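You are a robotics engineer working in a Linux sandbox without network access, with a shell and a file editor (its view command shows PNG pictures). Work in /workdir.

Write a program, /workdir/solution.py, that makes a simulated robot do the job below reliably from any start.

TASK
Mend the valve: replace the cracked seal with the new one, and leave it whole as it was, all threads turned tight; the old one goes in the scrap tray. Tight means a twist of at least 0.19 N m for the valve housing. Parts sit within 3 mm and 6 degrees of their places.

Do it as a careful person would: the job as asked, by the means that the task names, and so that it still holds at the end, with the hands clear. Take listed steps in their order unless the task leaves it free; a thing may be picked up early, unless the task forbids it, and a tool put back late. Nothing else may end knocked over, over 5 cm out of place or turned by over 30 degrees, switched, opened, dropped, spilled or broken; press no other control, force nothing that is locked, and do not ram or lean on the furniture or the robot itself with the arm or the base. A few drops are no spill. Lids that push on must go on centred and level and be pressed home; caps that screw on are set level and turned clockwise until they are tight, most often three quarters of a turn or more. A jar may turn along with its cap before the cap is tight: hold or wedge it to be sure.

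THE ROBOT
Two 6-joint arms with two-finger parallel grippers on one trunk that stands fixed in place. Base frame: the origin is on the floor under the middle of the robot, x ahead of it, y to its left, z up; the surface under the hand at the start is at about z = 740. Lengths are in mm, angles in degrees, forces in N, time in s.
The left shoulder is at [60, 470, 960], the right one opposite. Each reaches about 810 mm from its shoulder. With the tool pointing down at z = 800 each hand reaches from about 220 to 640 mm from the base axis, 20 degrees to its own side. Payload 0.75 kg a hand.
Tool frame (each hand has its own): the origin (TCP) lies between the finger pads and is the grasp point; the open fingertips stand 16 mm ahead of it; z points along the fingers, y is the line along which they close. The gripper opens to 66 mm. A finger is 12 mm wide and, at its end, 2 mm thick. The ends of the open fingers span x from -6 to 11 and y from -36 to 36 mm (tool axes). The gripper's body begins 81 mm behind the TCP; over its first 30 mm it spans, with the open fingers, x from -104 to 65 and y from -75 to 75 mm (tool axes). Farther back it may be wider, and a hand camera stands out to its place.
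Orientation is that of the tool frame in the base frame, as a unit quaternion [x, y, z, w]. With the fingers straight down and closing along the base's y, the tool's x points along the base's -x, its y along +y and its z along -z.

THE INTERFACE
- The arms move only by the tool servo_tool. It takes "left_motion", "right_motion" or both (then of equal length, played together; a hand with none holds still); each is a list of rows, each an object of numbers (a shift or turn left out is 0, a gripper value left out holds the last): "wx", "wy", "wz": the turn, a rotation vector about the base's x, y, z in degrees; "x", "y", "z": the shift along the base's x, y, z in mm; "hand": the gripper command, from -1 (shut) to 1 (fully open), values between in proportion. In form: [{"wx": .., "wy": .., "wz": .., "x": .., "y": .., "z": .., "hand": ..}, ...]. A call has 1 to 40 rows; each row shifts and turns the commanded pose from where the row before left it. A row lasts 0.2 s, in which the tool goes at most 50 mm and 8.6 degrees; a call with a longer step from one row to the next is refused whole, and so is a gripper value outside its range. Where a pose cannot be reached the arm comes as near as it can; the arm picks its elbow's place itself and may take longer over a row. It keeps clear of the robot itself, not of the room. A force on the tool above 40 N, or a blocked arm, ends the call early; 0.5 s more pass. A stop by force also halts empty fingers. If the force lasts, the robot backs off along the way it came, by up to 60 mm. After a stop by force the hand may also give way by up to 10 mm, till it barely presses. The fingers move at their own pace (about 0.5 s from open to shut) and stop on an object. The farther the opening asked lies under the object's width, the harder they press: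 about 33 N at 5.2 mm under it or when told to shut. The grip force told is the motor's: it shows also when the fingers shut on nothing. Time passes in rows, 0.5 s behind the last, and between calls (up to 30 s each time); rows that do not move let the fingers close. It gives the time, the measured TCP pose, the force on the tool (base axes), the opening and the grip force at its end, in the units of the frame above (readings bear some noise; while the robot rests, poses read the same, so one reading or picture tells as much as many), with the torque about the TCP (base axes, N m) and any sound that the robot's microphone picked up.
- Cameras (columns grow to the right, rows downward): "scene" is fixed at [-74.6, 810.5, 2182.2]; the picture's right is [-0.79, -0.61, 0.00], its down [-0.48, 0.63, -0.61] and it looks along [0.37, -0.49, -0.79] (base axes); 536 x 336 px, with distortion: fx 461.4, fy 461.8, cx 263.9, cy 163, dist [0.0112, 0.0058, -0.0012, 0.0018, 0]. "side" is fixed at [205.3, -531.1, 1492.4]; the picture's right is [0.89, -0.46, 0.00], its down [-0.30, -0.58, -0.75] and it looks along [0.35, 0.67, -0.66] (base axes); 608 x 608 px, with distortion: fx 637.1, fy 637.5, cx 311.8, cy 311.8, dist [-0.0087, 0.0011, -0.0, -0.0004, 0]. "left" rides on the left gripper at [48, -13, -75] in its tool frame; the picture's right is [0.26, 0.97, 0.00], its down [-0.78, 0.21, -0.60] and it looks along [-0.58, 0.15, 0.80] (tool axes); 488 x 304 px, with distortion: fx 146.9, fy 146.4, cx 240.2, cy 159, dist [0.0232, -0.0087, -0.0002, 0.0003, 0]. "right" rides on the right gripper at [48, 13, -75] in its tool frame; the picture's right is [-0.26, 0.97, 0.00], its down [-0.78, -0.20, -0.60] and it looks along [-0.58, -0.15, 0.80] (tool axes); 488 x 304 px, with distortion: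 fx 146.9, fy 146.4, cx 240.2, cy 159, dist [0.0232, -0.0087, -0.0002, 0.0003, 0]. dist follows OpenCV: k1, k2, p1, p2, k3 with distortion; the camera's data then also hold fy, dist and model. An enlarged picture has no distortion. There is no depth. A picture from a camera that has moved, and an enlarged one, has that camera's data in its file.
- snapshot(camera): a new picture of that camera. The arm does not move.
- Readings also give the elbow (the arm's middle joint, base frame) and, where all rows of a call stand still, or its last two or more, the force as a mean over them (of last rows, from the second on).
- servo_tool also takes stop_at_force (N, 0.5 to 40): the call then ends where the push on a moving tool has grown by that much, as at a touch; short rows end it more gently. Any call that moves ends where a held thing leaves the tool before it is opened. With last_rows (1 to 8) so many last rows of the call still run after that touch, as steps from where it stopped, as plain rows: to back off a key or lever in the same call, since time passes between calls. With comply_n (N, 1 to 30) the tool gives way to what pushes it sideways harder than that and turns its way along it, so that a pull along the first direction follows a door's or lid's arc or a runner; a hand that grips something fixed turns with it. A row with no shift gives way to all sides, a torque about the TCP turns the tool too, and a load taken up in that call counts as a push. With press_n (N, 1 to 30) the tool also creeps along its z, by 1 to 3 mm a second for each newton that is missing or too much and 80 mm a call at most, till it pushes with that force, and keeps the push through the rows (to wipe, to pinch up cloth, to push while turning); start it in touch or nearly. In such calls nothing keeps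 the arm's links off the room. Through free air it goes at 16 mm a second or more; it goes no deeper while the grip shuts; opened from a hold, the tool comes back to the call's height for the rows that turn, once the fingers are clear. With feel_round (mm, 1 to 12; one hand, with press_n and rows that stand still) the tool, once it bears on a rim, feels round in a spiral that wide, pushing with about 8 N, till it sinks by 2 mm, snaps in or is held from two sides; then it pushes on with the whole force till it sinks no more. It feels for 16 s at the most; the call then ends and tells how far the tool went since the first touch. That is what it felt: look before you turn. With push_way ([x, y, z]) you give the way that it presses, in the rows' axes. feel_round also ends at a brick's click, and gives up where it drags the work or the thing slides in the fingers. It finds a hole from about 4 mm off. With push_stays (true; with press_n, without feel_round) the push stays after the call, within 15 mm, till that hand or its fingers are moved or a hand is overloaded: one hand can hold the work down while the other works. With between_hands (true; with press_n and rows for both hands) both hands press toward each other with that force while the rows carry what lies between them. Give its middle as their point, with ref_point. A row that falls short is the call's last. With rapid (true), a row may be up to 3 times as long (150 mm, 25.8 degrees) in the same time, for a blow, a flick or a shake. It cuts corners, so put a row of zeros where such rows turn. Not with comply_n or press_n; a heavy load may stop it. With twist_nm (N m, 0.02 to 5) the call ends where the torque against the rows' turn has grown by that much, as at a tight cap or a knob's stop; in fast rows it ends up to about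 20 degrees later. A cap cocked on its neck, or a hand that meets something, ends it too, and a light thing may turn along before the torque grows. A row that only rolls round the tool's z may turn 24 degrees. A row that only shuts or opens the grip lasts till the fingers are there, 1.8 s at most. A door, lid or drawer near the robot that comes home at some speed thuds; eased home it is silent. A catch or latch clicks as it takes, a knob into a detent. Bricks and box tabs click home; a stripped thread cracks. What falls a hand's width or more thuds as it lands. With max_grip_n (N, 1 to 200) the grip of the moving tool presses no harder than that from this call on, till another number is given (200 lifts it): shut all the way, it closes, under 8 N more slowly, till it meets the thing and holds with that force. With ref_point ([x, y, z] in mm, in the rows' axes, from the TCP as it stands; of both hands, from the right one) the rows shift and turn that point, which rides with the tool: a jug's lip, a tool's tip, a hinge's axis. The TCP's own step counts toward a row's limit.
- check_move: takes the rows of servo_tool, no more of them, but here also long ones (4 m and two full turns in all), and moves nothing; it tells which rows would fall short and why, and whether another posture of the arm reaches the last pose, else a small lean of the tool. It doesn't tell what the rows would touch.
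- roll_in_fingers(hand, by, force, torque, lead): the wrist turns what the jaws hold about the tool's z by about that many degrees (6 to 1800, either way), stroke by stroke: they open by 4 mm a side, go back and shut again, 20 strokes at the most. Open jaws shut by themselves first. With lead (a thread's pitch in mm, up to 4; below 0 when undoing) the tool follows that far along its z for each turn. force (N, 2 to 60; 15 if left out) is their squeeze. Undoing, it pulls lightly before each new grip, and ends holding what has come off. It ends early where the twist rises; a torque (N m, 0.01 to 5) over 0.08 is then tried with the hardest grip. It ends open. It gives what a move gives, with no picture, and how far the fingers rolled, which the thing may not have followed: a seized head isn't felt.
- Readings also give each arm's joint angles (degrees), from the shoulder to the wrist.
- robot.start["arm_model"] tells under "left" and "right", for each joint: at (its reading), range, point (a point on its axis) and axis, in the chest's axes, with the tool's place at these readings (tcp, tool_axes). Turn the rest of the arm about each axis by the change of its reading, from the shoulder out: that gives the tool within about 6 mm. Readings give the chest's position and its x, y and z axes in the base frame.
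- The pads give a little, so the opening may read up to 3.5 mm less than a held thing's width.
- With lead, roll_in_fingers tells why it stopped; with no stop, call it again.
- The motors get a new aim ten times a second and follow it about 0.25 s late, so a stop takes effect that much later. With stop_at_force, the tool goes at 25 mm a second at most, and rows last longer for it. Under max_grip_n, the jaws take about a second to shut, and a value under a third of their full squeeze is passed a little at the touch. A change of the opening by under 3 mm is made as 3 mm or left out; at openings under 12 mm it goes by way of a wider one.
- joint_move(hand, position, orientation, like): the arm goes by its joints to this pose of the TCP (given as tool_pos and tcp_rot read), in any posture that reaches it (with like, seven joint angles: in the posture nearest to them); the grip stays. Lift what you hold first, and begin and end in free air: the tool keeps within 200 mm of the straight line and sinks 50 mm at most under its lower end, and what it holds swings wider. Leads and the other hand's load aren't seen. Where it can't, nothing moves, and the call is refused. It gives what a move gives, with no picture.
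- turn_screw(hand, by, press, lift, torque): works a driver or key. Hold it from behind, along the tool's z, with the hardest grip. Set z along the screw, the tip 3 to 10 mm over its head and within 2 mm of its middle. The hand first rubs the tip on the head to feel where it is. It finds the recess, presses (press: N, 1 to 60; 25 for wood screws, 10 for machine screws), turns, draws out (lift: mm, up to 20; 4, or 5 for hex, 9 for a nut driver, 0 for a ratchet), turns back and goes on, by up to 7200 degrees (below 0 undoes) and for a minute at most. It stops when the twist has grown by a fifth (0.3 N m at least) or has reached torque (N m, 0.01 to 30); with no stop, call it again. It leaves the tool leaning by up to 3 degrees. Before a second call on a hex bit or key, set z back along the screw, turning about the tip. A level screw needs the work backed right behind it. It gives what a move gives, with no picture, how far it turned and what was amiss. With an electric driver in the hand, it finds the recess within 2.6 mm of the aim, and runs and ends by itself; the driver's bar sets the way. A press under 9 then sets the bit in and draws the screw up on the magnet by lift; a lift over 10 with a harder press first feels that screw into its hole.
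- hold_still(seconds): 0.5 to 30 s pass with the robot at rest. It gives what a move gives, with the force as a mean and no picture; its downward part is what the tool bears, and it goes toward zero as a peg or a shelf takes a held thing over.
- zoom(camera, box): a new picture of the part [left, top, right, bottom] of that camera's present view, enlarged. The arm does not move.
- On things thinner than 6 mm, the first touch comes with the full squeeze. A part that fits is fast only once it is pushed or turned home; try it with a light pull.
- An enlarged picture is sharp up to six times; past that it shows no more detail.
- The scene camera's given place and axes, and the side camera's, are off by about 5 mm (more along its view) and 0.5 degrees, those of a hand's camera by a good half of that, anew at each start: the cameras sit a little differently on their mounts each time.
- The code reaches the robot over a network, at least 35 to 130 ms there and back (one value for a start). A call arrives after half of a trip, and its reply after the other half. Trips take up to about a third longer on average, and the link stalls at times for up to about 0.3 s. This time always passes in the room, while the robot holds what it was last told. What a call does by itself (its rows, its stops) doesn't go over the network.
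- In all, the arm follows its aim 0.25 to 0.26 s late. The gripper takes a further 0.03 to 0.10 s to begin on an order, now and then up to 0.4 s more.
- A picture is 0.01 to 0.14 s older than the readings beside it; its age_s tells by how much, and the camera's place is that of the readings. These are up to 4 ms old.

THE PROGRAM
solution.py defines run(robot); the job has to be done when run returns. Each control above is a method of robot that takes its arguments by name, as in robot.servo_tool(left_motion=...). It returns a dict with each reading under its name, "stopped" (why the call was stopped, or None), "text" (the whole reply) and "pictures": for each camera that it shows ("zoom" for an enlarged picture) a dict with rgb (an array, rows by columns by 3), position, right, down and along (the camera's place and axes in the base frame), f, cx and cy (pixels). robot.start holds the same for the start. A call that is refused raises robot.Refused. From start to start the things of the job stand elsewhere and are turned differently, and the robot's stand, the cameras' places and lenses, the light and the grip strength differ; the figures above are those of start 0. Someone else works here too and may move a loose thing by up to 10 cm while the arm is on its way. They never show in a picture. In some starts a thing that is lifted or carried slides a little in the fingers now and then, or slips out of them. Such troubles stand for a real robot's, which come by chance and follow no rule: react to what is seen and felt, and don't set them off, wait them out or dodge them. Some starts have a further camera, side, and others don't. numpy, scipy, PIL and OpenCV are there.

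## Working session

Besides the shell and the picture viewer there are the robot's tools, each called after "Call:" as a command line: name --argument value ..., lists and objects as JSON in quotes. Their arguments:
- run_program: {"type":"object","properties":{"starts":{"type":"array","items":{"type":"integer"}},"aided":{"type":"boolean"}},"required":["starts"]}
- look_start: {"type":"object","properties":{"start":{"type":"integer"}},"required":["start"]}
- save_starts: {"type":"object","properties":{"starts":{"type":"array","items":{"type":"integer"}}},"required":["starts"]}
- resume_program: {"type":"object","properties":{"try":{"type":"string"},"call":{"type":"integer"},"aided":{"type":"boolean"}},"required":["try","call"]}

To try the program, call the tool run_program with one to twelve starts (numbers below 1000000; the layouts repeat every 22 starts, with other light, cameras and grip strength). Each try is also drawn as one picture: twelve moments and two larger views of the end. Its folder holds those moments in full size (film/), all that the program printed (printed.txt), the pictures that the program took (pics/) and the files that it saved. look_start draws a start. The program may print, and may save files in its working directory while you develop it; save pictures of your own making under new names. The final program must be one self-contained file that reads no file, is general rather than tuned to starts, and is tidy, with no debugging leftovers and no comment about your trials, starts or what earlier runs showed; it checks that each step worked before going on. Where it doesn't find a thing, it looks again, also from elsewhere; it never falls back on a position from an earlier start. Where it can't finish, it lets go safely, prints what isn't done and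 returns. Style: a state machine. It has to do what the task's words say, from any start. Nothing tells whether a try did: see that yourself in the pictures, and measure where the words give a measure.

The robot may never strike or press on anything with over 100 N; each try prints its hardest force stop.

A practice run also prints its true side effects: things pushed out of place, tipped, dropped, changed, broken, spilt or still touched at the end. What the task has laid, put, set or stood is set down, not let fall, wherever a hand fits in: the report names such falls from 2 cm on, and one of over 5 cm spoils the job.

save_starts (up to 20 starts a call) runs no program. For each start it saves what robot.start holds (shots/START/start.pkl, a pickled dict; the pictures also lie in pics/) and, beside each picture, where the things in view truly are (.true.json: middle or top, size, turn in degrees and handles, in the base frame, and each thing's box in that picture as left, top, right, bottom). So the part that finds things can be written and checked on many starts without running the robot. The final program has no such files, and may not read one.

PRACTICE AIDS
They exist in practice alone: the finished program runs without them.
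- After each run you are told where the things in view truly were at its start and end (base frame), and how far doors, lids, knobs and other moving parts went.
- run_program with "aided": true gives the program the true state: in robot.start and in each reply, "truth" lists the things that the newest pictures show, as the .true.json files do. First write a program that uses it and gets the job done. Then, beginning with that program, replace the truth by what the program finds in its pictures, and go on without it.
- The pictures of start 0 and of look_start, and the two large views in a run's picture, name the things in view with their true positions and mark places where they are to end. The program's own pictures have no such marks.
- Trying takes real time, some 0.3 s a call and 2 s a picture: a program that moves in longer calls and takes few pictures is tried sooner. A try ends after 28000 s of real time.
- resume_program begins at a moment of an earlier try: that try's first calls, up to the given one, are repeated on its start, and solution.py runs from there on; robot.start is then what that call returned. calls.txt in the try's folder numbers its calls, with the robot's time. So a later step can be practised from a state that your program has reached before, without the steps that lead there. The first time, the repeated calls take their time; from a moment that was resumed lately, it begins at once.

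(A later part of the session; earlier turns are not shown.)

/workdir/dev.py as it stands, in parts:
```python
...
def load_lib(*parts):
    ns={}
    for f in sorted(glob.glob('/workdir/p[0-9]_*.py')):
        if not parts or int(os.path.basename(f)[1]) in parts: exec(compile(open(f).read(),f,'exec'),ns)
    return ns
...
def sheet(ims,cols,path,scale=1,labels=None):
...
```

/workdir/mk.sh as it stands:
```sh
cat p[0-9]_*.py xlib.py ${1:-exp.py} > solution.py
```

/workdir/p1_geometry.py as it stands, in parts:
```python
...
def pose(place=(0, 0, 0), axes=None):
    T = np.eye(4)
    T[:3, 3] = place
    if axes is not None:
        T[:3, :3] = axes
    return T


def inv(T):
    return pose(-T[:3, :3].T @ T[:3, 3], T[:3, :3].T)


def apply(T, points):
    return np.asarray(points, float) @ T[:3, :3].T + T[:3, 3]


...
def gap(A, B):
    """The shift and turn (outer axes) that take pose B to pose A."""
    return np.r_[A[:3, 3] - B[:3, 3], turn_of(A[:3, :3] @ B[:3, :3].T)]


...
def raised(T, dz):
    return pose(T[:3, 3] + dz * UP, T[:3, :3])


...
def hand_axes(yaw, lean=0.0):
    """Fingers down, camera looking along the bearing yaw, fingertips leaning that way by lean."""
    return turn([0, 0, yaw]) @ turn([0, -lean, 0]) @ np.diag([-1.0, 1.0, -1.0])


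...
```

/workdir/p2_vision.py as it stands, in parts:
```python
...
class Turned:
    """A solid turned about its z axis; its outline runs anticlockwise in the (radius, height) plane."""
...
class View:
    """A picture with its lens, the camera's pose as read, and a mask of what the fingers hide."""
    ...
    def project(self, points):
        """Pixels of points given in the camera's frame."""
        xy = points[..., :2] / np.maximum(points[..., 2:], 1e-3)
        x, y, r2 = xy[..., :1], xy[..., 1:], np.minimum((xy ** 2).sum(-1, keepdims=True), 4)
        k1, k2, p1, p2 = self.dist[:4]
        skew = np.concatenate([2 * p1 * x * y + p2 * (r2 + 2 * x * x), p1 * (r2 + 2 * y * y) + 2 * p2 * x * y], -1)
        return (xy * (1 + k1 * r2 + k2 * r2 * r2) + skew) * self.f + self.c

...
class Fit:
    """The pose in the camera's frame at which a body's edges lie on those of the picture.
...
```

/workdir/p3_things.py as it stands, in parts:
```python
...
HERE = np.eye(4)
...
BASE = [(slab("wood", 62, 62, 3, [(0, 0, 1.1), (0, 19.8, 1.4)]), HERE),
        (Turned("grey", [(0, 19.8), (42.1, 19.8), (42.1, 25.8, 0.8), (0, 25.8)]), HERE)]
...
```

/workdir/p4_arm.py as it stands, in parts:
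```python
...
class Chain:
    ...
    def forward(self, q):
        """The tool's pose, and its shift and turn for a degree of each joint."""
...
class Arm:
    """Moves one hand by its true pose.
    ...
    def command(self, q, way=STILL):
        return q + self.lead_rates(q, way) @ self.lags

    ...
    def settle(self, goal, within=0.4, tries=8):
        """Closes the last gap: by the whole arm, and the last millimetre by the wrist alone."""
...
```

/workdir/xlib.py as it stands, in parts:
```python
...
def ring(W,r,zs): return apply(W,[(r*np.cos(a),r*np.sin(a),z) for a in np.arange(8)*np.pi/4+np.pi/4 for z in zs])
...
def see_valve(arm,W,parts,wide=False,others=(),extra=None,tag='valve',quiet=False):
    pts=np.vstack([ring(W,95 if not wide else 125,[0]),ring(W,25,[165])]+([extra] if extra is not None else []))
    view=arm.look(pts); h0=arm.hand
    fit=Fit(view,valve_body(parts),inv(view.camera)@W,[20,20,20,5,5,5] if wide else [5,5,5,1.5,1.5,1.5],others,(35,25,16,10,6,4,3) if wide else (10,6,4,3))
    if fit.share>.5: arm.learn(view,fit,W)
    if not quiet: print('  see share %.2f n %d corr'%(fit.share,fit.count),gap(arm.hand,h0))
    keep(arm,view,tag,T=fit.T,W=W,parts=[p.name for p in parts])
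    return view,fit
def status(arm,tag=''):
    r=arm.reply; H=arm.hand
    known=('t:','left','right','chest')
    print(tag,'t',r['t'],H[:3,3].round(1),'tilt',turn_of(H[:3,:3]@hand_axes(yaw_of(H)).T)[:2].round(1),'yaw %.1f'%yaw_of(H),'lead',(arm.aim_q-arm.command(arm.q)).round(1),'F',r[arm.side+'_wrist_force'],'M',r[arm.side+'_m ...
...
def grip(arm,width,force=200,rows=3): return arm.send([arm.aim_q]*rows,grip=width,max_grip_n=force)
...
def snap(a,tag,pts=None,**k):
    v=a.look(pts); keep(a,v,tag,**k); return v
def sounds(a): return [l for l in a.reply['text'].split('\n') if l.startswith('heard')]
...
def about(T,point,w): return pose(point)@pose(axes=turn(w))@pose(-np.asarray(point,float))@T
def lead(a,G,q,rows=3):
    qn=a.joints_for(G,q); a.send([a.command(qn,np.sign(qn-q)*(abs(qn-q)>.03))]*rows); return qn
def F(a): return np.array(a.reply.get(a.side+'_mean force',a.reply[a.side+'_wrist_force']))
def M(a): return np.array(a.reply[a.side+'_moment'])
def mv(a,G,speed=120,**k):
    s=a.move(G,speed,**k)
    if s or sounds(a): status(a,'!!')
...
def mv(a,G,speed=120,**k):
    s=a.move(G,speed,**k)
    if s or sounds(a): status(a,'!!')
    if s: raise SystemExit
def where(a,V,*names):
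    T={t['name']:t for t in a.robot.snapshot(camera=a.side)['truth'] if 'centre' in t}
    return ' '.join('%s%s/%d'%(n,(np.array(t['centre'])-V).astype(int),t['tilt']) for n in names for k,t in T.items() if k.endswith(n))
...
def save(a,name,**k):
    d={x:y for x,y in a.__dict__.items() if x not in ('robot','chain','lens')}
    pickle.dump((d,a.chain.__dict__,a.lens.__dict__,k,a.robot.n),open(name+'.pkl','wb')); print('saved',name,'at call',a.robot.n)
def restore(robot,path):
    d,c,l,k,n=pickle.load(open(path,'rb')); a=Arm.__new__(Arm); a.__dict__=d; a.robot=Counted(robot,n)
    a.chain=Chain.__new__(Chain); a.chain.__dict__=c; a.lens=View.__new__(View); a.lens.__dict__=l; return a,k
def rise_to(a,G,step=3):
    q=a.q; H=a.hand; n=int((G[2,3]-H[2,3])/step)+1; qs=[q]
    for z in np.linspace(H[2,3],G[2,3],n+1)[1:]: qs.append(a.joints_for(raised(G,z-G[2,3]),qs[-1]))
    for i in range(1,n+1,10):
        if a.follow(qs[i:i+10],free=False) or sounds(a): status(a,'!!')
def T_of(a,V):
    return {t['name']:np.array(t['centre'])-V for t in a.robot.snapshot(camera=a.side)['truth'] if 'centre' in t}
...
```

View /workdir/pics/a.png

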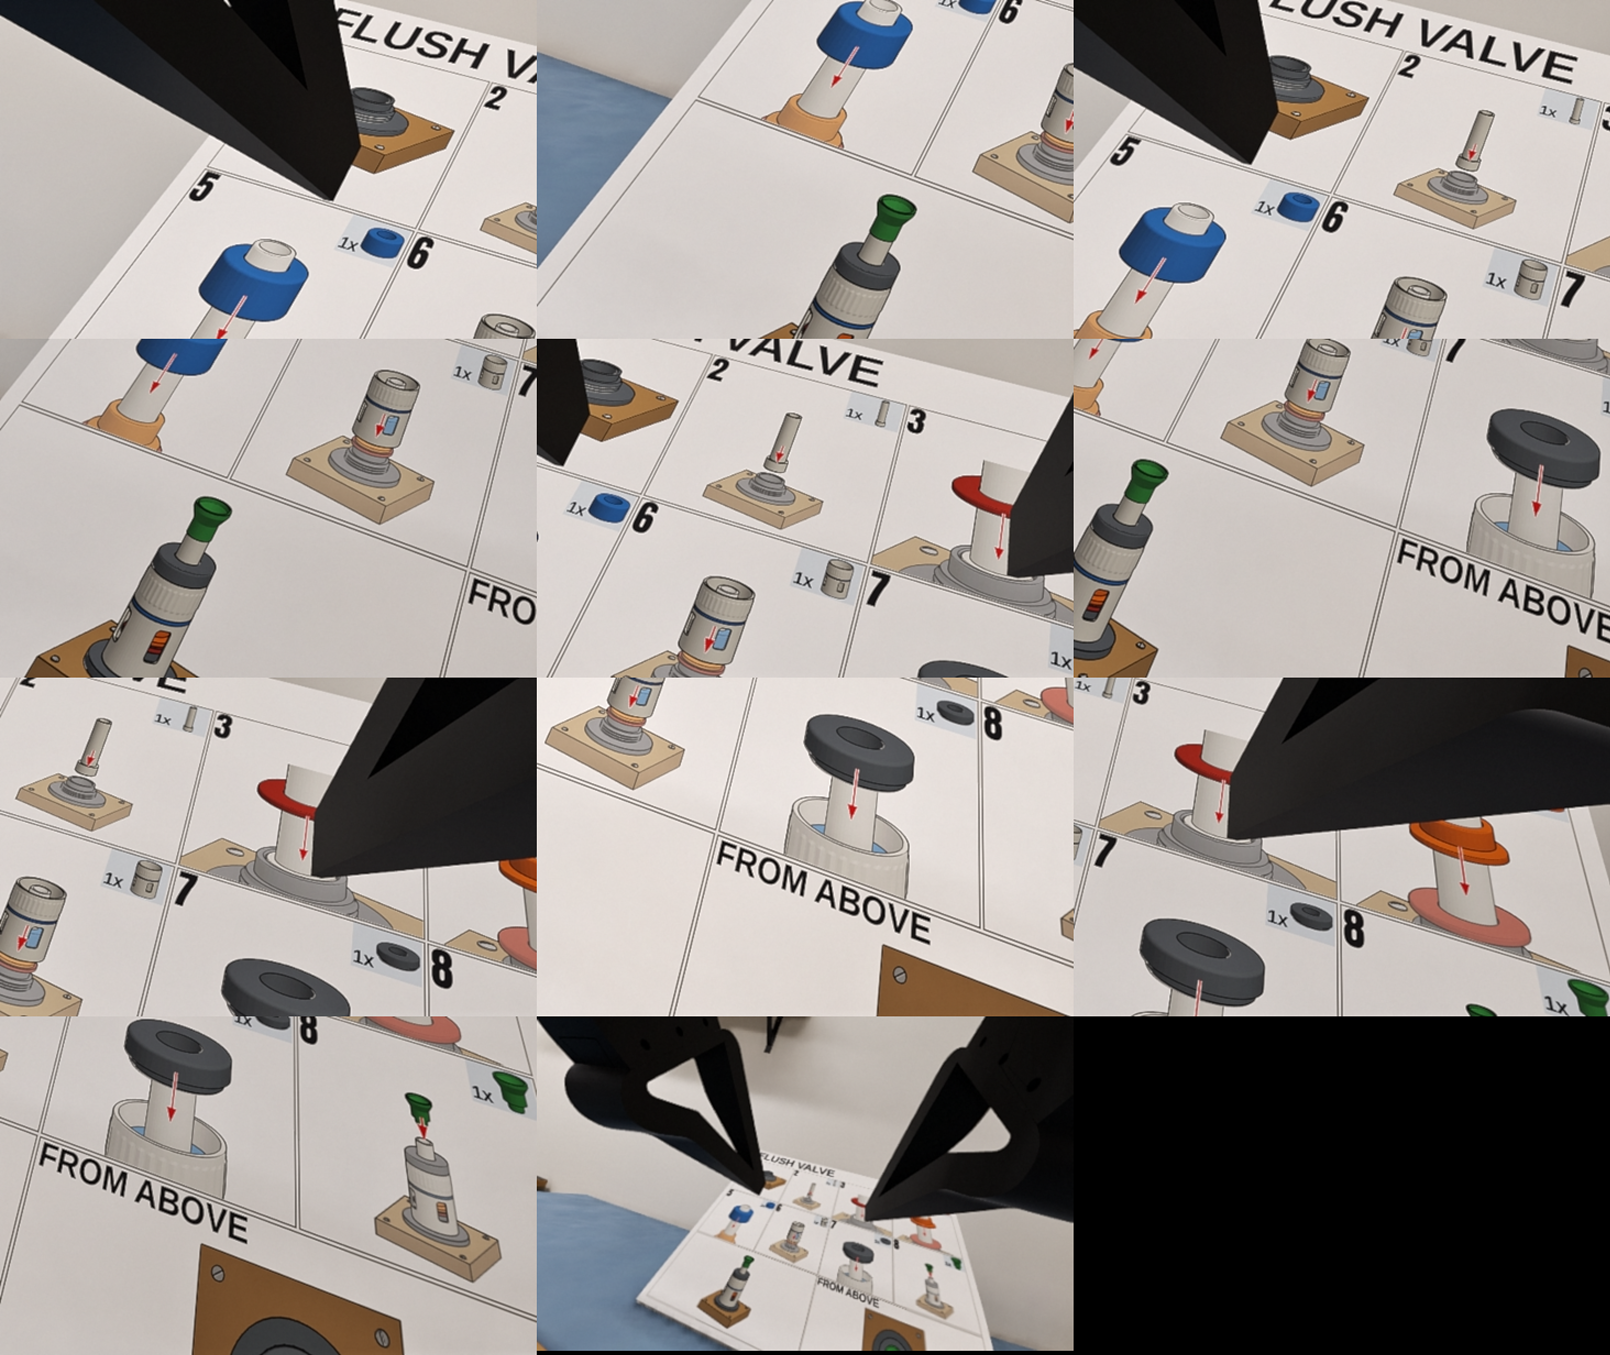

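```bash
cd /workdir && cat > exp.py <<'E'
def run(robot):
    a,k=restore(robot,'/workdir/runs/028_start1/seal.pkl'); W=k['W']; V=W[:3,3]
    at=lambda off,yaw=0: pose(V+off,hand_axes(yaw))
    see_valve(a,W,[],quiet=True); a.settle(at([0,0,120])); mv(a,at([0,0,44]),40); a.settle(at([0,0,44])); grip(a,0,200,5); status(a,'seal'); save(a,'grip',W=W)
    q=a.q; H=a.hand
    def show(tag): print(tag,gap(a.hand,H).round(1),where(a,V,'cracked seal','piston'),F(a),M(a),a.width,sounds(a) or '')
    show('0')
    for w in (2,4,6,8,10):
        q=lead(a,about(raised(H,1),V+[0,0,38],[w,0,0]),q,3); s=sounds(a); show(w)
        if s: return
    for z in np.arange(2,14,1.0):
        q=lead(a,about(raised(H,z),V+[0,0,38+z],[w,0,0]),q,3); s=sounds(a); show(z)
        if s: break
    snap(a,'end',apply(a.hand,ring(HERE,30,[-20,5])))
E
sh mk.sh
```

```text
(no output)
```

Call:
resume_program --try "028_start1" --call 335 --aided true

```text
start 1: the program ran to its end; ended at 587 s after 49 calls; force stops 0; side effects: fv worn is still touched; picture: runs/030_start1/film.png
truly, at the start (base frame, mm): valve piston middle [520.0, 310.0, 822.0], turned -90.0 degrees; new seal middle [532.0, 38.0, 762.0], turned -80.0 degrees; valve housing middle [520.0, 310.0, 804.0], turned -90.0 degrees; housing lid middle [520.0, 310.0, 845.0], turned -90.0 degrees; overflow funnel middle [520.0, 310.0, 884.0], turned -90.0 degrees; cracked seal middle [520.0, 310.0, 789.0], turned -90.0 degrees; scrap top [520.0, -180.0, 744.0], turned -90.0 degrees; seal stand middle [532.0, 38.0, 753.0], turned -80.0 degrees; scrap tray middle [520.0, -180.0, 752.0], turned -90.0 degrees
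truly, at the end (base frame, mm): valve piston middle [520.0, 302.0, 829.0], turned -93.0 degrees; new seal middle [532.0, 38.0, 762.0], turned -80.0 degrees; backing collar middle [320.0, 348.0, 748.0], turned -92.0 degrees; valve float middle [573.0, 460.0, 752.0], turned -92.0 degrees; valve housing middle [422.0, 571.0, 778.0], turned -27.0 degrees; housing lid middle [471.0, 459.0, 749.0], turned -90.0 degrees; overflow funnel middle [372.0, 439.0, 759.0], turned -90.0 degrees; cracked seal middle [520.0, 307.0, 797.0], turned -93.0 degrees; scrap top [520.0, -180.0, 744.0], turned -90.0 degrees; seal stand middle [532.0, 38.0, 753.0], turned -80.0 degrees; leaflet middle [760.0, 78.0, 873.0], turned -92.0 degrees; scrap tray middle [520.0, -180.0, 752.0], turned -90.0 degrees
seal t 565.1 [521.  309.3 786.5] tilt [-0.2 -0.3] yaw -0.1 lead [ 0.   0.2  0.  -0.1  0.1  0.1] F [-5.5, 1.3, 2.9] M [-0.03, -0.33, -0.03] w 48.8 28.9  
saved grip at call 348
0 [0. 0. 0. 0. 0. 0.] cracked seal[ 0 -1 49]/1 piston[ 0 -1 82]/0 [-2.73  0.84  3.84] [-0.03 -0.33 -0.03] 48.8 
2 [-0.6  0.6  0.2  1.8 -0.1  0.1] cracked seal[ 0 -1 50]/1 piston[-1 -1 82]/1 [-15.85   7.03   7.  ] [-0.24 -0.15 -0.02] 48.8 
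4 [-0.4  0.1  0.8  4.1  0.1 -0. ] cracked seal[ 0 -1 50]/4 piston[-1 -3 83]/4 [-16.04   7.21   8.66] [-0.28 -0.13 -0.04] 48.8 
6 [-0.3 -0.2  1.4  5.9  0.1 -0.2] cracked seal[ 0 -2 51]/5 piston[ 0 -5 83]/6 [-16.53   7.76   8.81] [-0.35 -0.08 -0.06] 48.8 
8 [-0.3 -0.5  2.   8.1  0.  -0.1] cracked seal[ 0 -2 52]/8 piston[ 0 -6 84]/8 [-17.33   8.31   9.78] [-0.35 -0.14 -0.06] 48.8 
10 [-0.1 -0.6  2.9 10.   0.  -0.3] cracked seal[ 0 -2 52]/9 piston[ 0 -7 84]/10 [-18.36   8.56  10.13] [-0.41 -0.11 -0.09] 48.8 
2.0 [-0.3 -0.7  3.3 10.1  0.2 -0.1] cracked seal[ 0 -2 52]/9 piston[ 0 -7 84]/10 [-3.4   1.99 -1.78] [ 0.08 -0.03 -0.01] 48.8 
3.0 [-0.2 -0.6  3.5 10.   0.2 -0.1] cracked seal[ 0 -2 52]/9 piston[ 0 -7 85]/10 [-0.76  0.5  -3.18] [-0.06 -0.28 -0.08] 48.8 
4.0 [-0.3 -1.   3.4 10.   0.2 -0.1] cracked seal[ 0 -2 53]/9 piston[ 0 -7 85]/10 [ 3.06 -1.23 -2.95] [ 0.06 -0.11 -0.03] 48.8 
5.0 [-0.3 -1.   3.4 10.   0.2 -0.1] cracked seal[ 0 -2 53]/9 piston[ 0 -7 85]/10 [ 8.03 -3.06 -3.77] [ 0.03 -0.15 -0.02] 48.8 
6.0 [-0.4 -1.   3.6 10.   0.3 -0.1] cracked seal[ 0 -2 53]/9 piston[ 0 -7 85]/10 [ 8.44 -3.07 -4.43] [-0.06 -0.29 -0.05] 48.8 
7.0 [-0.7 -1.   3.7 10.   0.3 -0.1] cracked seal[ 0 -2 53]/9 piston[ 0 -7 85]/10 [ 5.31 -2.22 -5.39] [-0.13 -0.33 -0.08] 48.8 
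8.0 [-0.8 -0.8  4.2  9.9  0.4 -0.1] cracked seal[ 0 -2 53]/9 piston[-1 -7 86]/10 [ 0.88  0.01 -6.33] [-0.24 -0.36 -0.04] 48.8 
9.0 [-0.9 -0.9  4.7 10.   0.4 -0.1] cracked seal[-1 -2 54]/9 piston[-1 -8 86]/10 [ 3.01 -0.58 -5.98] [-0.24 -0.27 -0.03] 48.8 
10.0 [-0.5 -1.2  6.8 10.2  0.5 -0.1] cracked seal[ 0 -3 56]/10 piston[ 0 -8 88]/10 [-6.63  3.09 -5.23] [-0.05 -0.16 -0.05] 48.8 
11.0 [-0.  -1.4  7.3 10.1  0.4 -0.1] cracked seal[ 0 -3 56]/10 piston[ 0 -8 89]/10 [-0.18  0.44 -5.34] [-0.07 -0.21 -0.03] 48.8 
12.0 [ 0.1 -1.4  7.6 10.1  0.4 -0.1] cracked seal[ 0 -3 57]/9 piston[ 0 -8 89]/10 [ 4.47 -2.16 -5.65] [-0.06 -0.22 -0.04] 48.8 
13.0 [ 0.1 -1.3  8.1 10.1  0.4 -0. ] cracked seal[ 0 -3 57]/10 piston[ 0 -8 89]/10 [ 2.86 -0.83 -6.69] [-0.11 -0.31 -0.09] 48.8
```

```bash
cd /workdir && cat > an8.py <<'E'
from ba import *
globals().update(load_lib(1,2,3))
def mkview(l):
    v=View.__new__(View); v.rgb=l['rgb']; v.f=l['f']; v.c=l['c']; v.dist=l['dist']; v.hidden=l['hidden']; v.camera=l['camera']
    v.soft=cv2.GaussianBlur(v.rgb.astype(np.float32),(0,0),0.6); return v
def logs(run): return pickle.load(open('runs/%s/log.pkl'%run,'rb'))
def base(D):
    return [BASE[0],(Turned('grey',[(0,19.8),(42.1,19.8),(42.1,25.8,.8),(D['rt'],25.8),(D['rt'],D['zt']),(D['rn'],D['zt']),(D['rn'],47),(D['rb'],47),(D['rb'],29),(0,29)]),HERE)]
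def overlay(v,scene,scale=2):
    im=cv2.resize(v.rgb,None,fx=scale,fy=scale,interpolation=cv2.INTER_CUBIC)
    for pts in scene:
        for u in v.project(pts): cv2.circle(im,tuple(int(x) for x in ((u+.5)*scale-.5)*16),10,(255,0,255),-1,cv2.LINE_AA,4)
    return im
def circ(T,r,z,n=60): return apply(T,[(r*np.cos(a),r*np.sin(a),z) for a in np.arange(n)*2*np.pi/n])
if __name__=='__main__':
    L=logs('028_start1'); ims=[]
    for i in (18,20,22):
        l=L[i]; v=mkview(l); W=l['W']
        w=mkview(L[i-1]); f=Fit(w,BASE,inv(w.camera)@W,[5,5,5,1.5,1.5,1.5],(),(10,6,4,3)); T=f.T
        f=Fit(v,BASE,T,[.3,.3,.3,.1,.1,.1],(),(6,4,3)); T=f.T; print(f.share)
        ims.append(overlay(v,[circ(T,17,47),circ(T,21,47),circ(T,25,38),circ(T,42.1,25.8)]))
    sheet(ims,2,'pics/a.png')
E
python an8.py
```

```text
0.752906976744186
0.8681948424068768
0.9968354430379747
```

View /workdir/pics/a.png

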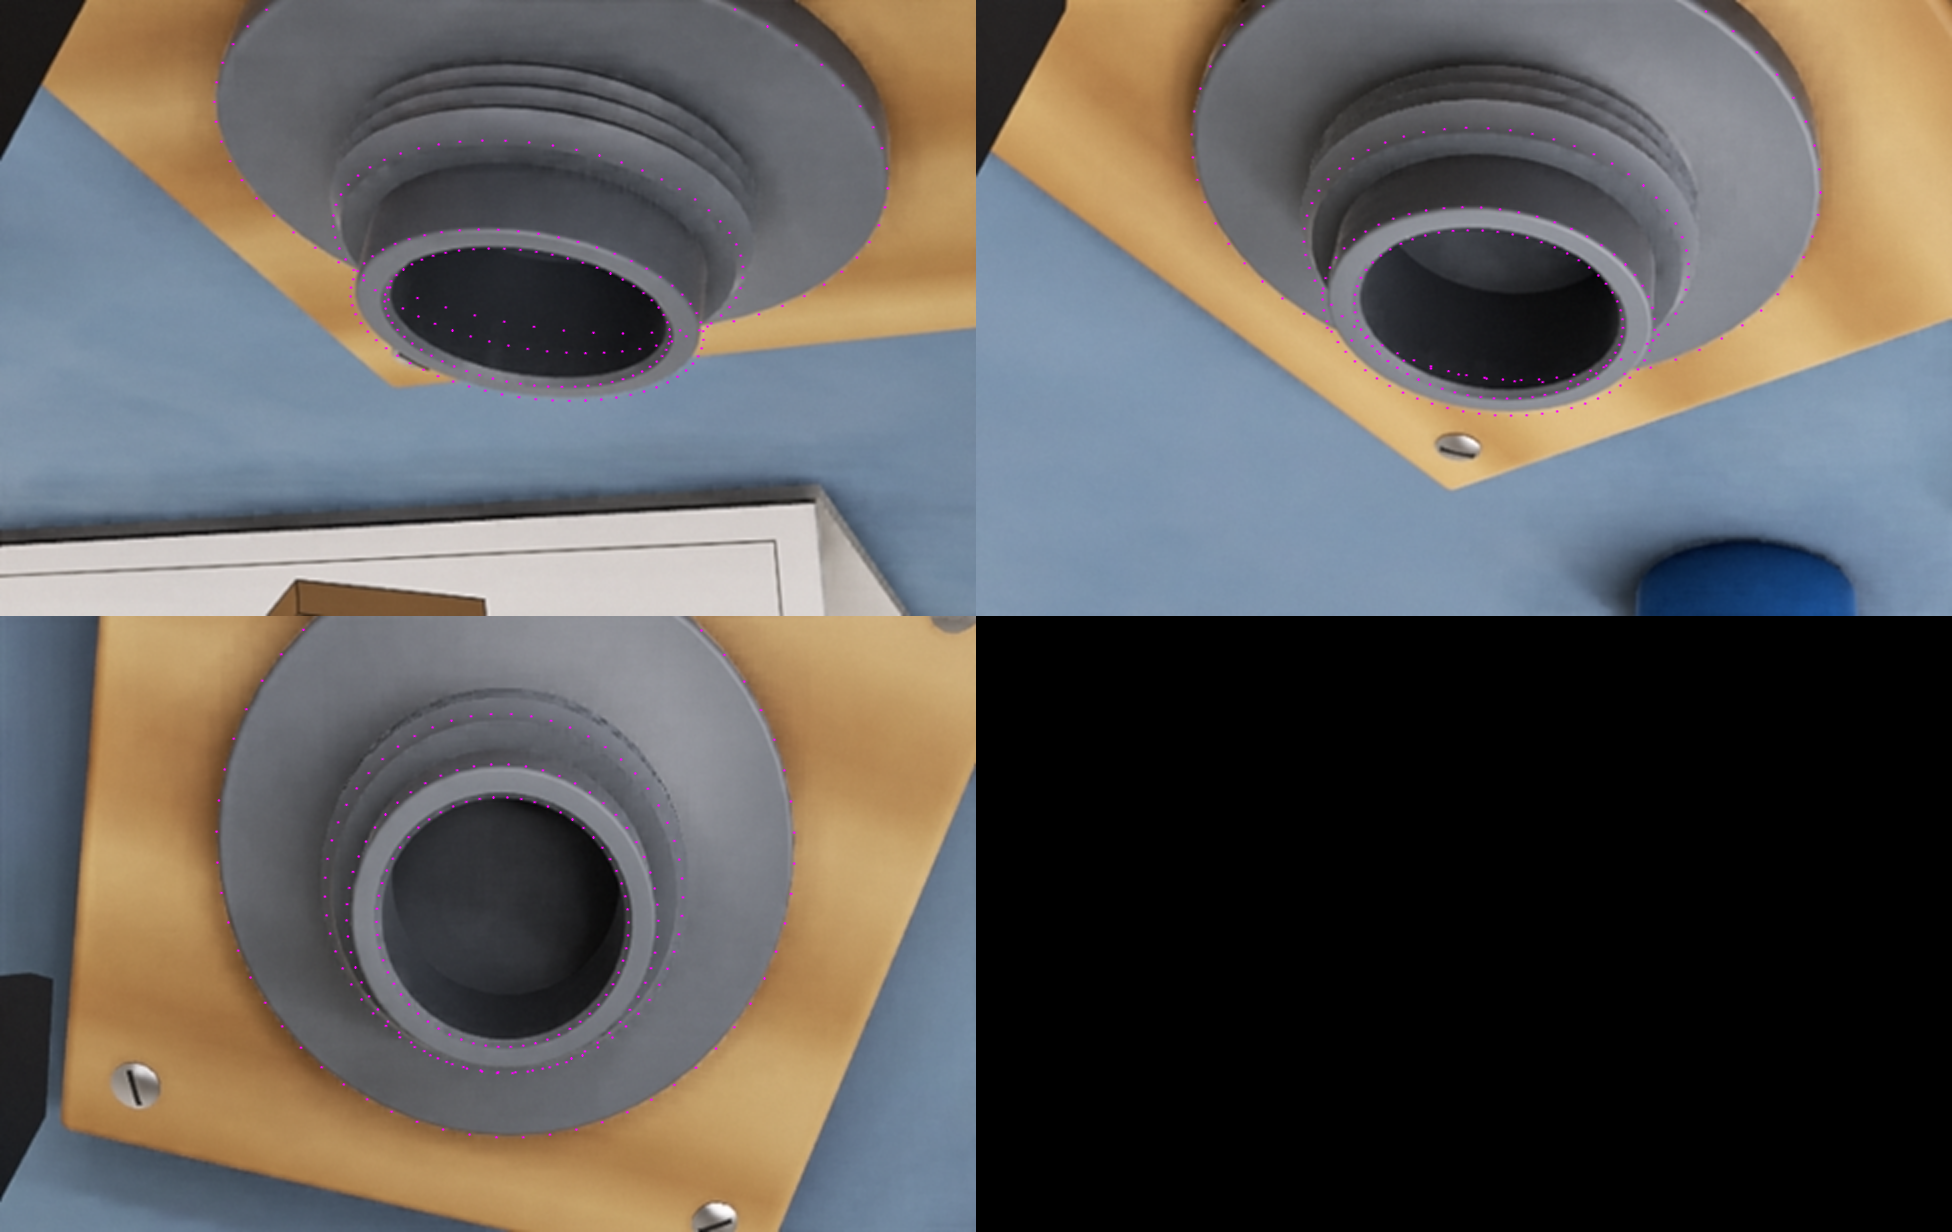

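```bash
cd /workdir && cat > exp.py <<'E'
def run(robot):
    a,k=restore(robot,'/workdir/runs/030_start1/grip.pkl'); W=k['W']; V=W[:3,3]
    q=a.q; H=a.hand
    def show(tag): print(tag,gap(a.hand,H).round(1)[:4],where(a,V,'cracked seal','piston'),F(a).round(),M(a),a.width,sounds(a) or '')
    for w in (5,8,10,12,14,16,18,20):
        G=raised(about(H,V+[0,0,38],[w,0,0]),15*np.sin(np.radians(w)))
        q=lead(a,G,q,3); s=sounds(a); show(w)
        if s: return
    for z in np.arange(2,24,2.0):
        q=lead(a,raised(G,z),q,3); s=sounds(a); show(z)
        if s: break
    snap(a,'end',apply(a.hand,ring(HERE,30,[-20,5])))
E
sh mk.sh
```

```text
(no output)
```

Call:
resume_program --try "030_start1" --call 348 --aided true

```text
start 1: the program ran to its end; ended at 589 s after 39 calls; force stops 0; side effects: fv worn is still touched; picture: runs/031_start1/film.png
truly, at the start (base frame, mm): valve piston middle [520.0, 310.0, 822.0], turned -90.0 degrees; new seal middle [532.0, 38.0, 762.0], turned -80.0 degrees; valve housing middle [520.0, 310.0, 804.0], turned -90.0 degrees; housing lid middle [520.0, 310.0, 845.0], turned -90.0 degrees; overflow funnel middle [520.0, 310.0, 884.0], turned -90.0 degrees; cracked seal middle [520.0, 310.0, 789.0], turned -90.0 degrees; scrap top [520.0, -180.0, 744.0], turned -90.0 degrees; seal stand middle [532.0, 38.0, 753.0], turned -80.0 degrees; scrap tray middle [520.0, -180.0, 752.0], turned -90.0 degrees
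truly, at the end (base frame, mm): valve piston middle [518.0, 298.0, 838.0], turned -92.0 degrees; new seal middle [532.0, 38.0, 762.0], turned -80.0 degrees; backing collar middle [320.0, 348.0, 748.0], turned -92.0 degrees; valve float middle [573.0, 460.0, 752.0], turned -92.0 degrees; valve housing middle [422.0, 571.0, 778.0], turned -27.0 degrees; housing lid middle [471.0, 459.0, 749.0], turned -90.0 degrees; overflow funnel middle [372.0, 439.0, 759.0], turned -90.0 degrees; cracked seal middle [519.0, 306.0, 807.0], turned -94.0 degrees; scrap top [520.0, -180.0, 744.0], turned -90.0 degrees; seal stand middle [532.0, 38.0, 753.0], turned -80.0 degrees; leaflet middle [760.0, 78.0, 873.0], turned -92.0 degrees; scrap tray middle [520.0, -180.0, 752.0], turned -90.0 degrees
5 [-0.1 -0.1  1.2  4.9] cracked seal[ 0 -2 50]/4 piston[ 0 -4 83]/5 [-16.   7.   8.] [-0.33 -0.17 -0.03] 48.8 
8 [-0.1 -0.2  2.1  8.1] cracked seal[ 0 -2 52]/8 piston[ 0 -6 84]/8 [-16.   8.   8.] [-0.35 -0.16 -0.07] 48.8 
10 [ 0.1 -0.7  2.7 10.2] cracked seal[ 0 -2 52]/10 piston[ 0 -8 84]/10 [-17.   8.   9.] [-0.38 -0.13 -0.07] 48.8 
12 [-0.  -0.9  3.3 12. ] cracked seal[ 0 -2 53]/11 piston[ 0 -8 85]/11 [-14.   8.   9.] [-0.5  -0.08 -0.03] 48.8 
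14 [-0.  -0.9  4.1 13.8] cracked seal[ 0 -3 53]/13 piston[ 0 -9 85]/12 [-17.   9.   9.] [-0.49 -0.12 -0.03] 48.8 
16 [ 0.2 -1.   4.6 16.1] cracked seal[ 0 -3 54]/15 piston[  0 -10  86]/12 [-18.   9.  10.] [-0.49 -0.14 -0.03] 48.8 
18 [-0.1 -1.3  5.  18.1] cracked seal[ 0 -3 55]/17 piston[  0 -10  86]/13 [-17.  10.   9.] [-0.49 -0.12 -0.07] 48.8 
20 [ 0.2 -1.6  5.5 20.1] cracked seal[ 0 -3 55]/19 piston[  0 -11  86]/14 [-17.  10.  10.] [-0.45 -0.04 -0.02] 48.8 
2.0 [ 0.  -1.7  5.8 20.1] cracked seal[ 0 -3 55]/19 piston[  0 -11  86]/14 [-1.  2. -3.] [-0.12 -0.3  -0.09] 48.8 
4.0 [-0.2 -1.8  6.3 20.1] cracked seal[ 0 -4 56]/19 piston[  0 -11  87]/14 [-4.  3. -6.] [-0.16 -0.34 -0.15] 48.8 
6.0 [-0.5 -1.9  6.9 20.2] cracked seal[ 0 -4 56]/19 piston[  0 -11  87]/14 [-1.  2. -7.] [-0.18 -0.36 -0.1 ] 48.8 
8.0 [-0.7 -1.9  7.5 20.2] cracked seal[ 0 -4 57]/19 piston[  0 -11  88]/14 [-2.  2. -7.] [-0.2  -0.39 -0.14] 48.8 
10.0 [-0.9 -2.4  9.1 20.2] cracked seal[-1 -4 59]/19 piston[ -1 -12  90]/14 [-4.  3. -7.] [-0.18 -0.4  -0.1 ] 48.8 
12.0 [-1.  -2.3 10.6 20.3] cracked seal[-1 -4 60]/19 piston[ -1 -12  91]/14 [-3.  2. -7.] [-0.13 -0.31 -0.13] 48.8 
14.0 [-1.1 -2.4 11.3 20.3] cracked seal[-1 -4 61]/19 piston[ -1 -12  92]/14 [-3.  2. -8.] [-0.18 -0.34 -0.07] 48.8 
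16.0 [-1.3 -2.5 12.2 20.3] cracked seal[-1 -4 61]/19 piston[ -1 -12  93]/14 [ 1.  0. -9.] [-0.2  -0.33 -0.1 ] 48.8 
18.0 [-1.3 -2.4 13.3 20.4] cracked seal[-1 -4 62]/19 piston[ -2 -12  94]/14 [ 0.  0. -9.] [-0.19 -0.37 -0.16] 48.8 
20.0 [-1.3 -2.4 16.3 20.3] cracked seal[-1 -4 66]/19 piston[ -1 -12  97]/14 [ 9. -4. -7.] [-0.11 -0.28 -0.12] 48.8 
22.0 [-1.5 -2.5 17.7 20.4] cracked seal[-1 -4 67]/19 piston[ -2 -12  98]/14 [ 7. -4. -8.] [-0.11 -0.28 -0.11] 48.8
```

```bash
cd /workdir && cat > an9.py <<'E'
from an8 import *
L=logs('028_start1'); ims=[]
for i in (20,22):
    l=L[i]; v=mkview(l); W=l['W']
    w=mkview(L[i-1]); f=Fit(w,BASE,inv(w.camera)@W,[5,5,5,1.5,1.5,1.5],(),(10,6,4,3)); T=f.T
    f=Fit(v,BASE,T,[.3,.3,.3,.1,.1,.1],(),(6,4,3)); T=f.T; print(f.share)
    v.rgb=np.clip((v.rgb/255.)**.6*255,0,255).astype(np.uint8)
    ims.append(overlay(v,[circ(T,16.5,47),circ(T,16.5,29),circ(T,16.5,26)],4)[200:1150,500:1450])
sheet(ims,2,'pics/a.png',.8)
E
python an9.py; cat > exp.py <<'E'
def run(robot):
    a,k=restore(robot,'/workdir/runs/028_start1/seal.pkl'); W=k['W']; V=W[:3,3]
    at=lambda off,yaw=0: pose(V+off,hand_axes(yaw))
    a.settle(at([0,0,145])); grip(a,20); a.settle(at([0,0,140])); 
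    q=a.q; H=a.hand
    def show(tag): print(tag,gap(a.hand,H).round(1)[:3],where(a,V,'cracked seal','piston'),F(a).round(),a.width,sounds(a) or '',a.reply['stopped'])
    for z in np.arange(4,40,3.0):
        q=lead(a,raised(H,-z),q,3); s=sounds(a); show(z)
        if s or a.reply['stopped']: break
    snap(a,'end',apply(a.hand,ring(HERE,30,[-20,5])))
E
sh mk.sh
```

```text
0.8681948424068768
0.9968354430379747
```

View /workdir/pics/a.png

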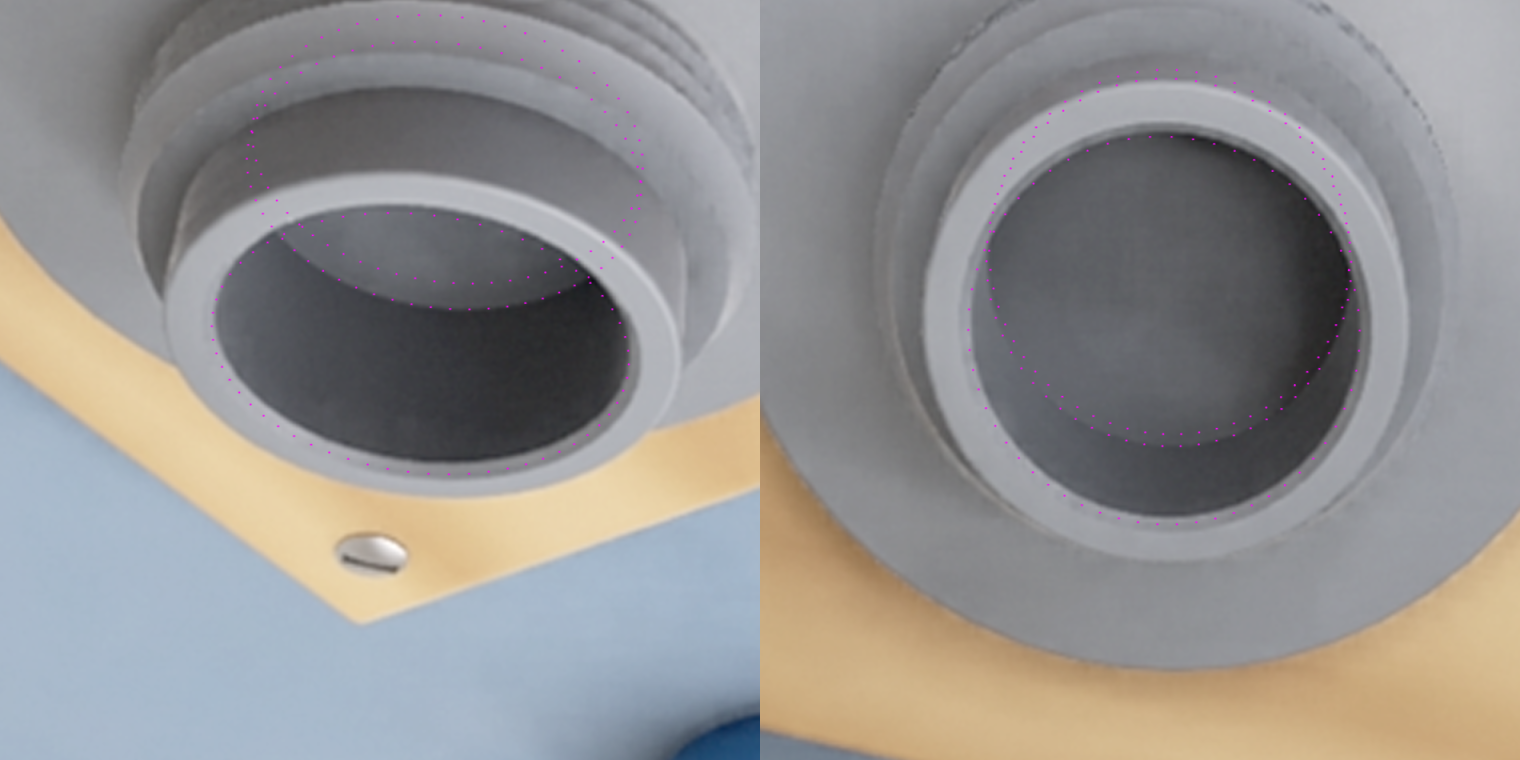

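Call:
resume_program --try "028_start1" --call 335 --aided true

```text
start 1: the program ran to its end; ended at 566 s after 31 calls; force stops 1, the hardest at 40 N; side effects: fv piston is still touched; picture: runs/032_start1/film.png
truly, at the start (base frame, mm): valve piston middle [520.0, 310.0, 822.0], turned -90.0 degrees; new seal middle [532.0, 38.0, 762.0], turned -80.0 degrees; valve housing middle [520.0, 310.0, 804.0], turned -90.0 degrees; housing lid middle [520.0, 310.0, 845.0], turned -90.0 degrees; overflow funnel middle [520.0, 310.0, 884.0], turned -90.0 degrees; cracked seal middle [520.0, 310.0, 789.0], turned -90.0 degrees; scrap top [520.0, -180.0, 744.0], turned -90.0 degrees; seal stand middle [532.0, 38.0, 753.0], turned -80.0 degrees; scrap tray middle [520.0, -180.0, 752.0], turned -90.0 degrees
truly, at the end (base frame, mm): valve piston middle [524.0, 310.0, 823.0], turned -92.0 degrees; new seal middle [532.0, 38.0, 762.0], turned -80.0 degrees; backing collar middle [320.0, 348.0, 748.0], turned -92.0 degrees; valve float middle [573.0, 460.0, 752.0], turned -92.0 degrees; valve housing middle [422.0, 571.0, 778.0], turned -27.0 degrees; housing lid middle [471.0, 459.0, 749.0], turned -90.0 degrees; overflow funnel middle [372.0, 439.0, 759.0], turned -90.0 degrees; cracked seal middle [521.0, 310.0, 790.0], turned -92.0 degrees; scrap top [520.0, -180.0, 744.0], turned -90.0 degrees; seal stand middle [532.0, 38.0, 753.0], turned -80.0 degrees; leaflet middle [760.0, 78.0, 873.0], turned -92.0 degrees; scrap tray middle [520.0, -180.0, 752.0], turned -90.0 degrees
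4.0 [ 0.7 -0.  -3.3] cracked seal[ 1  0 49]/0 piston[ 1  0 82]/0 [ 4. -2.  6.] 20.2  None
7.0 [ 1.1 -0.2 -3.4] cracked seal[ 1  0 49]/1 piston[ 1  0 82]/0 [ 6. -3. 12.] 20.2  None
10.0 [ 2.5 -0.3 -3.4] cracked seal[ 1  0 49]/1 piston[ 1  0 82]/1 [ 7. -3. 16.] 20.2  None
13.0 [ 3.7 -0.5 -3.3] cracked seal[ 1  0 50]/2 piston[ 2  0 82]/1 [11. -4. 19.] 20.5  None
16.0 [ 3.9 -0.5 -3.3] cracked seal[ 1  0 50]/2 piston[ 2  0 82]/2 [10. -4. 22.] 20.5  None
19.0 [ 4.9 -0.5 -3.2] cracked seal[ 1  0 50]/2 piston[ 3  0 82]/2 [ 9. -3. 23.] 20.6  None
22.0 [ 6.1 -0.5 -3.3] cracked seal[ 1  0 50]/3 piston[ 3  0 82]/3 [ 9. -3. 27.] 20.6  None
25.0 [ 7.5 -0.7 -2.9] cracked seal[ 1  0 50]/3 piston[ 4  0 83]/4 [10. -3. 30.] 20.6  None
28.0 [ 9.7 -0.1 -3.2] cracked seal[ 1  0 50]/2 piston[ 3  0 82]/3 [10. -3. 31.] 20.6  None
31.0 [10.2  0.1 -3.3] cracked seal[ 1  0 50]/2 piston[ 3  0 82]/3 [ 9. -3. 33.] 20.6  None
34.0 [11.  -0.1 -3.5] cracked seal[ 1  0 50]/3 piston[ 3  0 83]/3 [10. -2. 36.] 20.6  None
37.0 [13.  0. -2.] cracked seal[ 1  0 50]/4 piston[ 4  0 83]/5 [ 9. -2. 38.] 20.3  stopped in row 3 (left hand): the force on the tool passed its limit at 40 N (the readings are from after the stop); the commanded pose is now the measured one
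```

```bash
cd /workdir && cat >> xlib.py <<'E'
SENT=[]
_send=Arm.send
def _logged(self,aims,grip=None,**k):
    s=_send(self,aims,grip,**k)
    SENT.append(dict(side=self.side,q=self.q,aim=self.aim_q,J=self.chain.forward(self.q)[1],F=F(self),F1=np.array(self.reply[self.side+'_wrist_force']),M=M(self),stopped=s,cmd=self.command(self.q))); pickle.dump(SENT,open('sent.pkl','wb'))
    return s
Arm.send=_logged
E
cat > exp.py <<'E'
def run(robot):
    a,k=restore(robot,'/workdir/runs/028_start1/seal.pkl'); W=k['W']; V=W[:3,3]
    at=lambda off,yaw=0: pose(V+off,hand_axes(yaw))
    a.settle(at([0,0,150])); mv(a,at([0,0,105]),40); a.settle(at([0,0,105])); grip(a,0,200,5); status(a,'tube')
    rise_to(a,at([0,0,135]),2); mv(a,at([0,0,180])); print(where(a,V,'piston','cracked seal'))
    P=T_of(a,V); snap(a,'held',apply(a.hand,ring(HERE,30,[-30,60])))
    Hs=np.array([422-520,571-310,0.])
    mv(a,at(Hs+[0,0,180])); a.settle(at(Hs+[0,0,165])); print(where(a,V,'piston','cracked seal','housing'))
    mv(a,at(Hs+[0,0,142]),30); a.settle(at(Hs+[0,9,142])); print(where(a,V,'piston','cracked seal','housing'))
    snap(a,'held',apply(a.hand,ring(HERE,40,[-30,80]))); save(a,'over',W=W)
    q=a.q; H=a.hand
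    def show(tag): print(tag,gap(a.hand,H).round(1)[:3],where(a,V,'cracked seal','piston','housing'),F(a).round(),sounds(a) or '',a.reply['stopped'] or '')
    for z in np.arange(6,44,3.0):
        q=lead(a,raised(H,-z),q,3); s=sounds(a); show(z)
        if s or a.reply['stopped']: break
    snap(a,'end',apply(a.hand,ring(HERE,40,[-30,80])))
E
sh mk.sh
```

```text
(no output)
```

Call:
resume_program --try "028_start1" --call 335 --aided true

```text
start 1: the program ran to its end; ended at 605 s after 57 calls; force stops 0; side effects: fv piston is still touched; fv worn does not stay where it was left; fv piston does not stay where it was left; picture: runs/033_start1/film.png
truly, at the start (base frame, mm): valve piston middle [520.0, 310.0, 822.0], turned -90.0 degrees; new seal middle [532.0, 38.0, 762.0], turned -80.0 degrees; valve housing middle [520.0, 310.0, 804.0], turned -90.0 degrees; housing lid middle [520.0, 310.0, 845.0], turned -90.0 degrees; overflow funnel middle [520.0, 310.0, 884.0], turned -90.0 degrees; cracked seal middle [520.0, 310.0, 789.0], turned -90.0 degrees; scrap top [520.0, -180.0, 744.0], turned -90.0 degrees; seal stand middle [532.0, 38.0, 753.0], turned -80.0 degrees; scrap tray middle [520.0, -180.0, 752.0], turned -90.0 degrees
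truly, at the end (base frame, mm): valve piston middle [428.0, 580.0, 840.0], turned -94.0 degrees; new seal middle [532.0, 38.0, 762.0], turned -80.0 degrees; backing collar middle [320.0, 348.0, 748.0], turned -92.0 degrees; valve float middle [573.0, 460.0, 752.0], turned -92.0 degrees; valve housing middle [424.0, 574.0, 779.0], turned -27.0 degrees; housing lid middle [471.0, 459.0, 749.0], turned -90.0 degrees; overflow funnel middle [372.0, 439.0, 759.0], turned -90.0 degrees; cracked seal middle [424.0, 581.0, 814.0], turned -95.0 degrees; scrap top [520.0, -180.0, 744.0], turned -90.0 degrees; seal stand middle [532.0, 38.0, 753.0], turned -80.0 degrees; scrap tray middle [520.0, -180.0, 752.0], turned -90.0 degrees
tube t 560.3 [520.3 309.9 844. ] tilt [-0.2 -0. ] yaw 0.3 lead [ 0.   0.  -0.  -0.   0.1 -0.1] F [-0.7, -0.1, -0.7] M [-0.05, -0.32, -0.02] w 22.9 28.9  
piston[ -1   0 155]/1 cracked seal[ -1   1 122]/1
piston[-96 261 144]/1 cracked seal[-96 262 111]/1 housing[-98 261  38]/0
piston[-97 270 120]/1 cracked seal[-97 271  87]/1 housing[-98 261  38]/0
saved over at call 365
6.0 [ 0.1 -0.4 -6.9] cracked seal[-97 270  81]/1 piston[-97 270 114]/1 housing[-98 261  38]/0 [2. 1. 5.]  
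9.0 [ 0.  -0.3 -9.5] cracked seal[-97 270  78]/1 piston[-97 270 111]/1 housing[-98 261  38]/0 [1. 1. 6.]  
12.0 [  1.3  -0.1 -10.1] cracked seal[-96 271  78]/1 piston[-96 270 111]/1 housing[-97 261  38]/0 [ 1. -0. 12.]  
15.0 [  1.2   0.1 -11.4] cracked seal[-96 271  78]/5 piston[-96 270 109]/1 housing[-97 261  38]/0 [ 3.  1. 14.]  
18.0 [  1.8   0.3 -12.8] cracked seal[-96 270  77]/9 piston[-95 270 108]/1 housing[-97 261  38]/0 [ 2. -0. 15.]  
21.0 [  2.9   0.4 -14.7] cracked seal[-96 270  77]/14 piston[-95 270 106]/2 housing[-97 261  38]/0 [ 3. -0. 18.]  
24.0 [  4.1   0.1 -15.7] cracked seal[-96 270  77]/15 piston[-94 270 105]/3 housing[-97 261  38]/0 [ 2. -1. 19.]  
27.0 [  4.6   0.  -17.1] cracked seal[-96 270  77]/17 piston[-94 269 104]/3 housing[-97 261  38]/0 [ 3. -1. 21.]  
30.0 [  5.6  -0.4 -17.8] cracked seal[-96 269  76]/16 piston[-94 269 104]/5 housing[-97 261  38]/0 [ 1. -1. 22.]  
33.0 [  6.9  -0.9 -19.5] cracked seal[-96 269  76]/17 piston[-93 269 102]/6 housing[-97 262  38]/0 [ 2. -1. 24.]  
36.0 [  7.6  -0.8 -20.7] cracked seal[-96 269  75]/18 piston[-93 269 101]/7 housing[-97 262  38]/1 [ 3. -2. 25.]  
39.0 [  8.8  -0.4 -21.6] cracked seal[-96 271  75]/19 piston[-92 270 101]/8 housing[-96 263  39]/2 [ 2. -2. 27.]  
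42.0 [ 10.2  -0.2 -22.9] cracked seal[-96 271  74]/20 piston[-92 270 100]/10 housing[-96 264  39]/3 [-0. -3. 28.]
```

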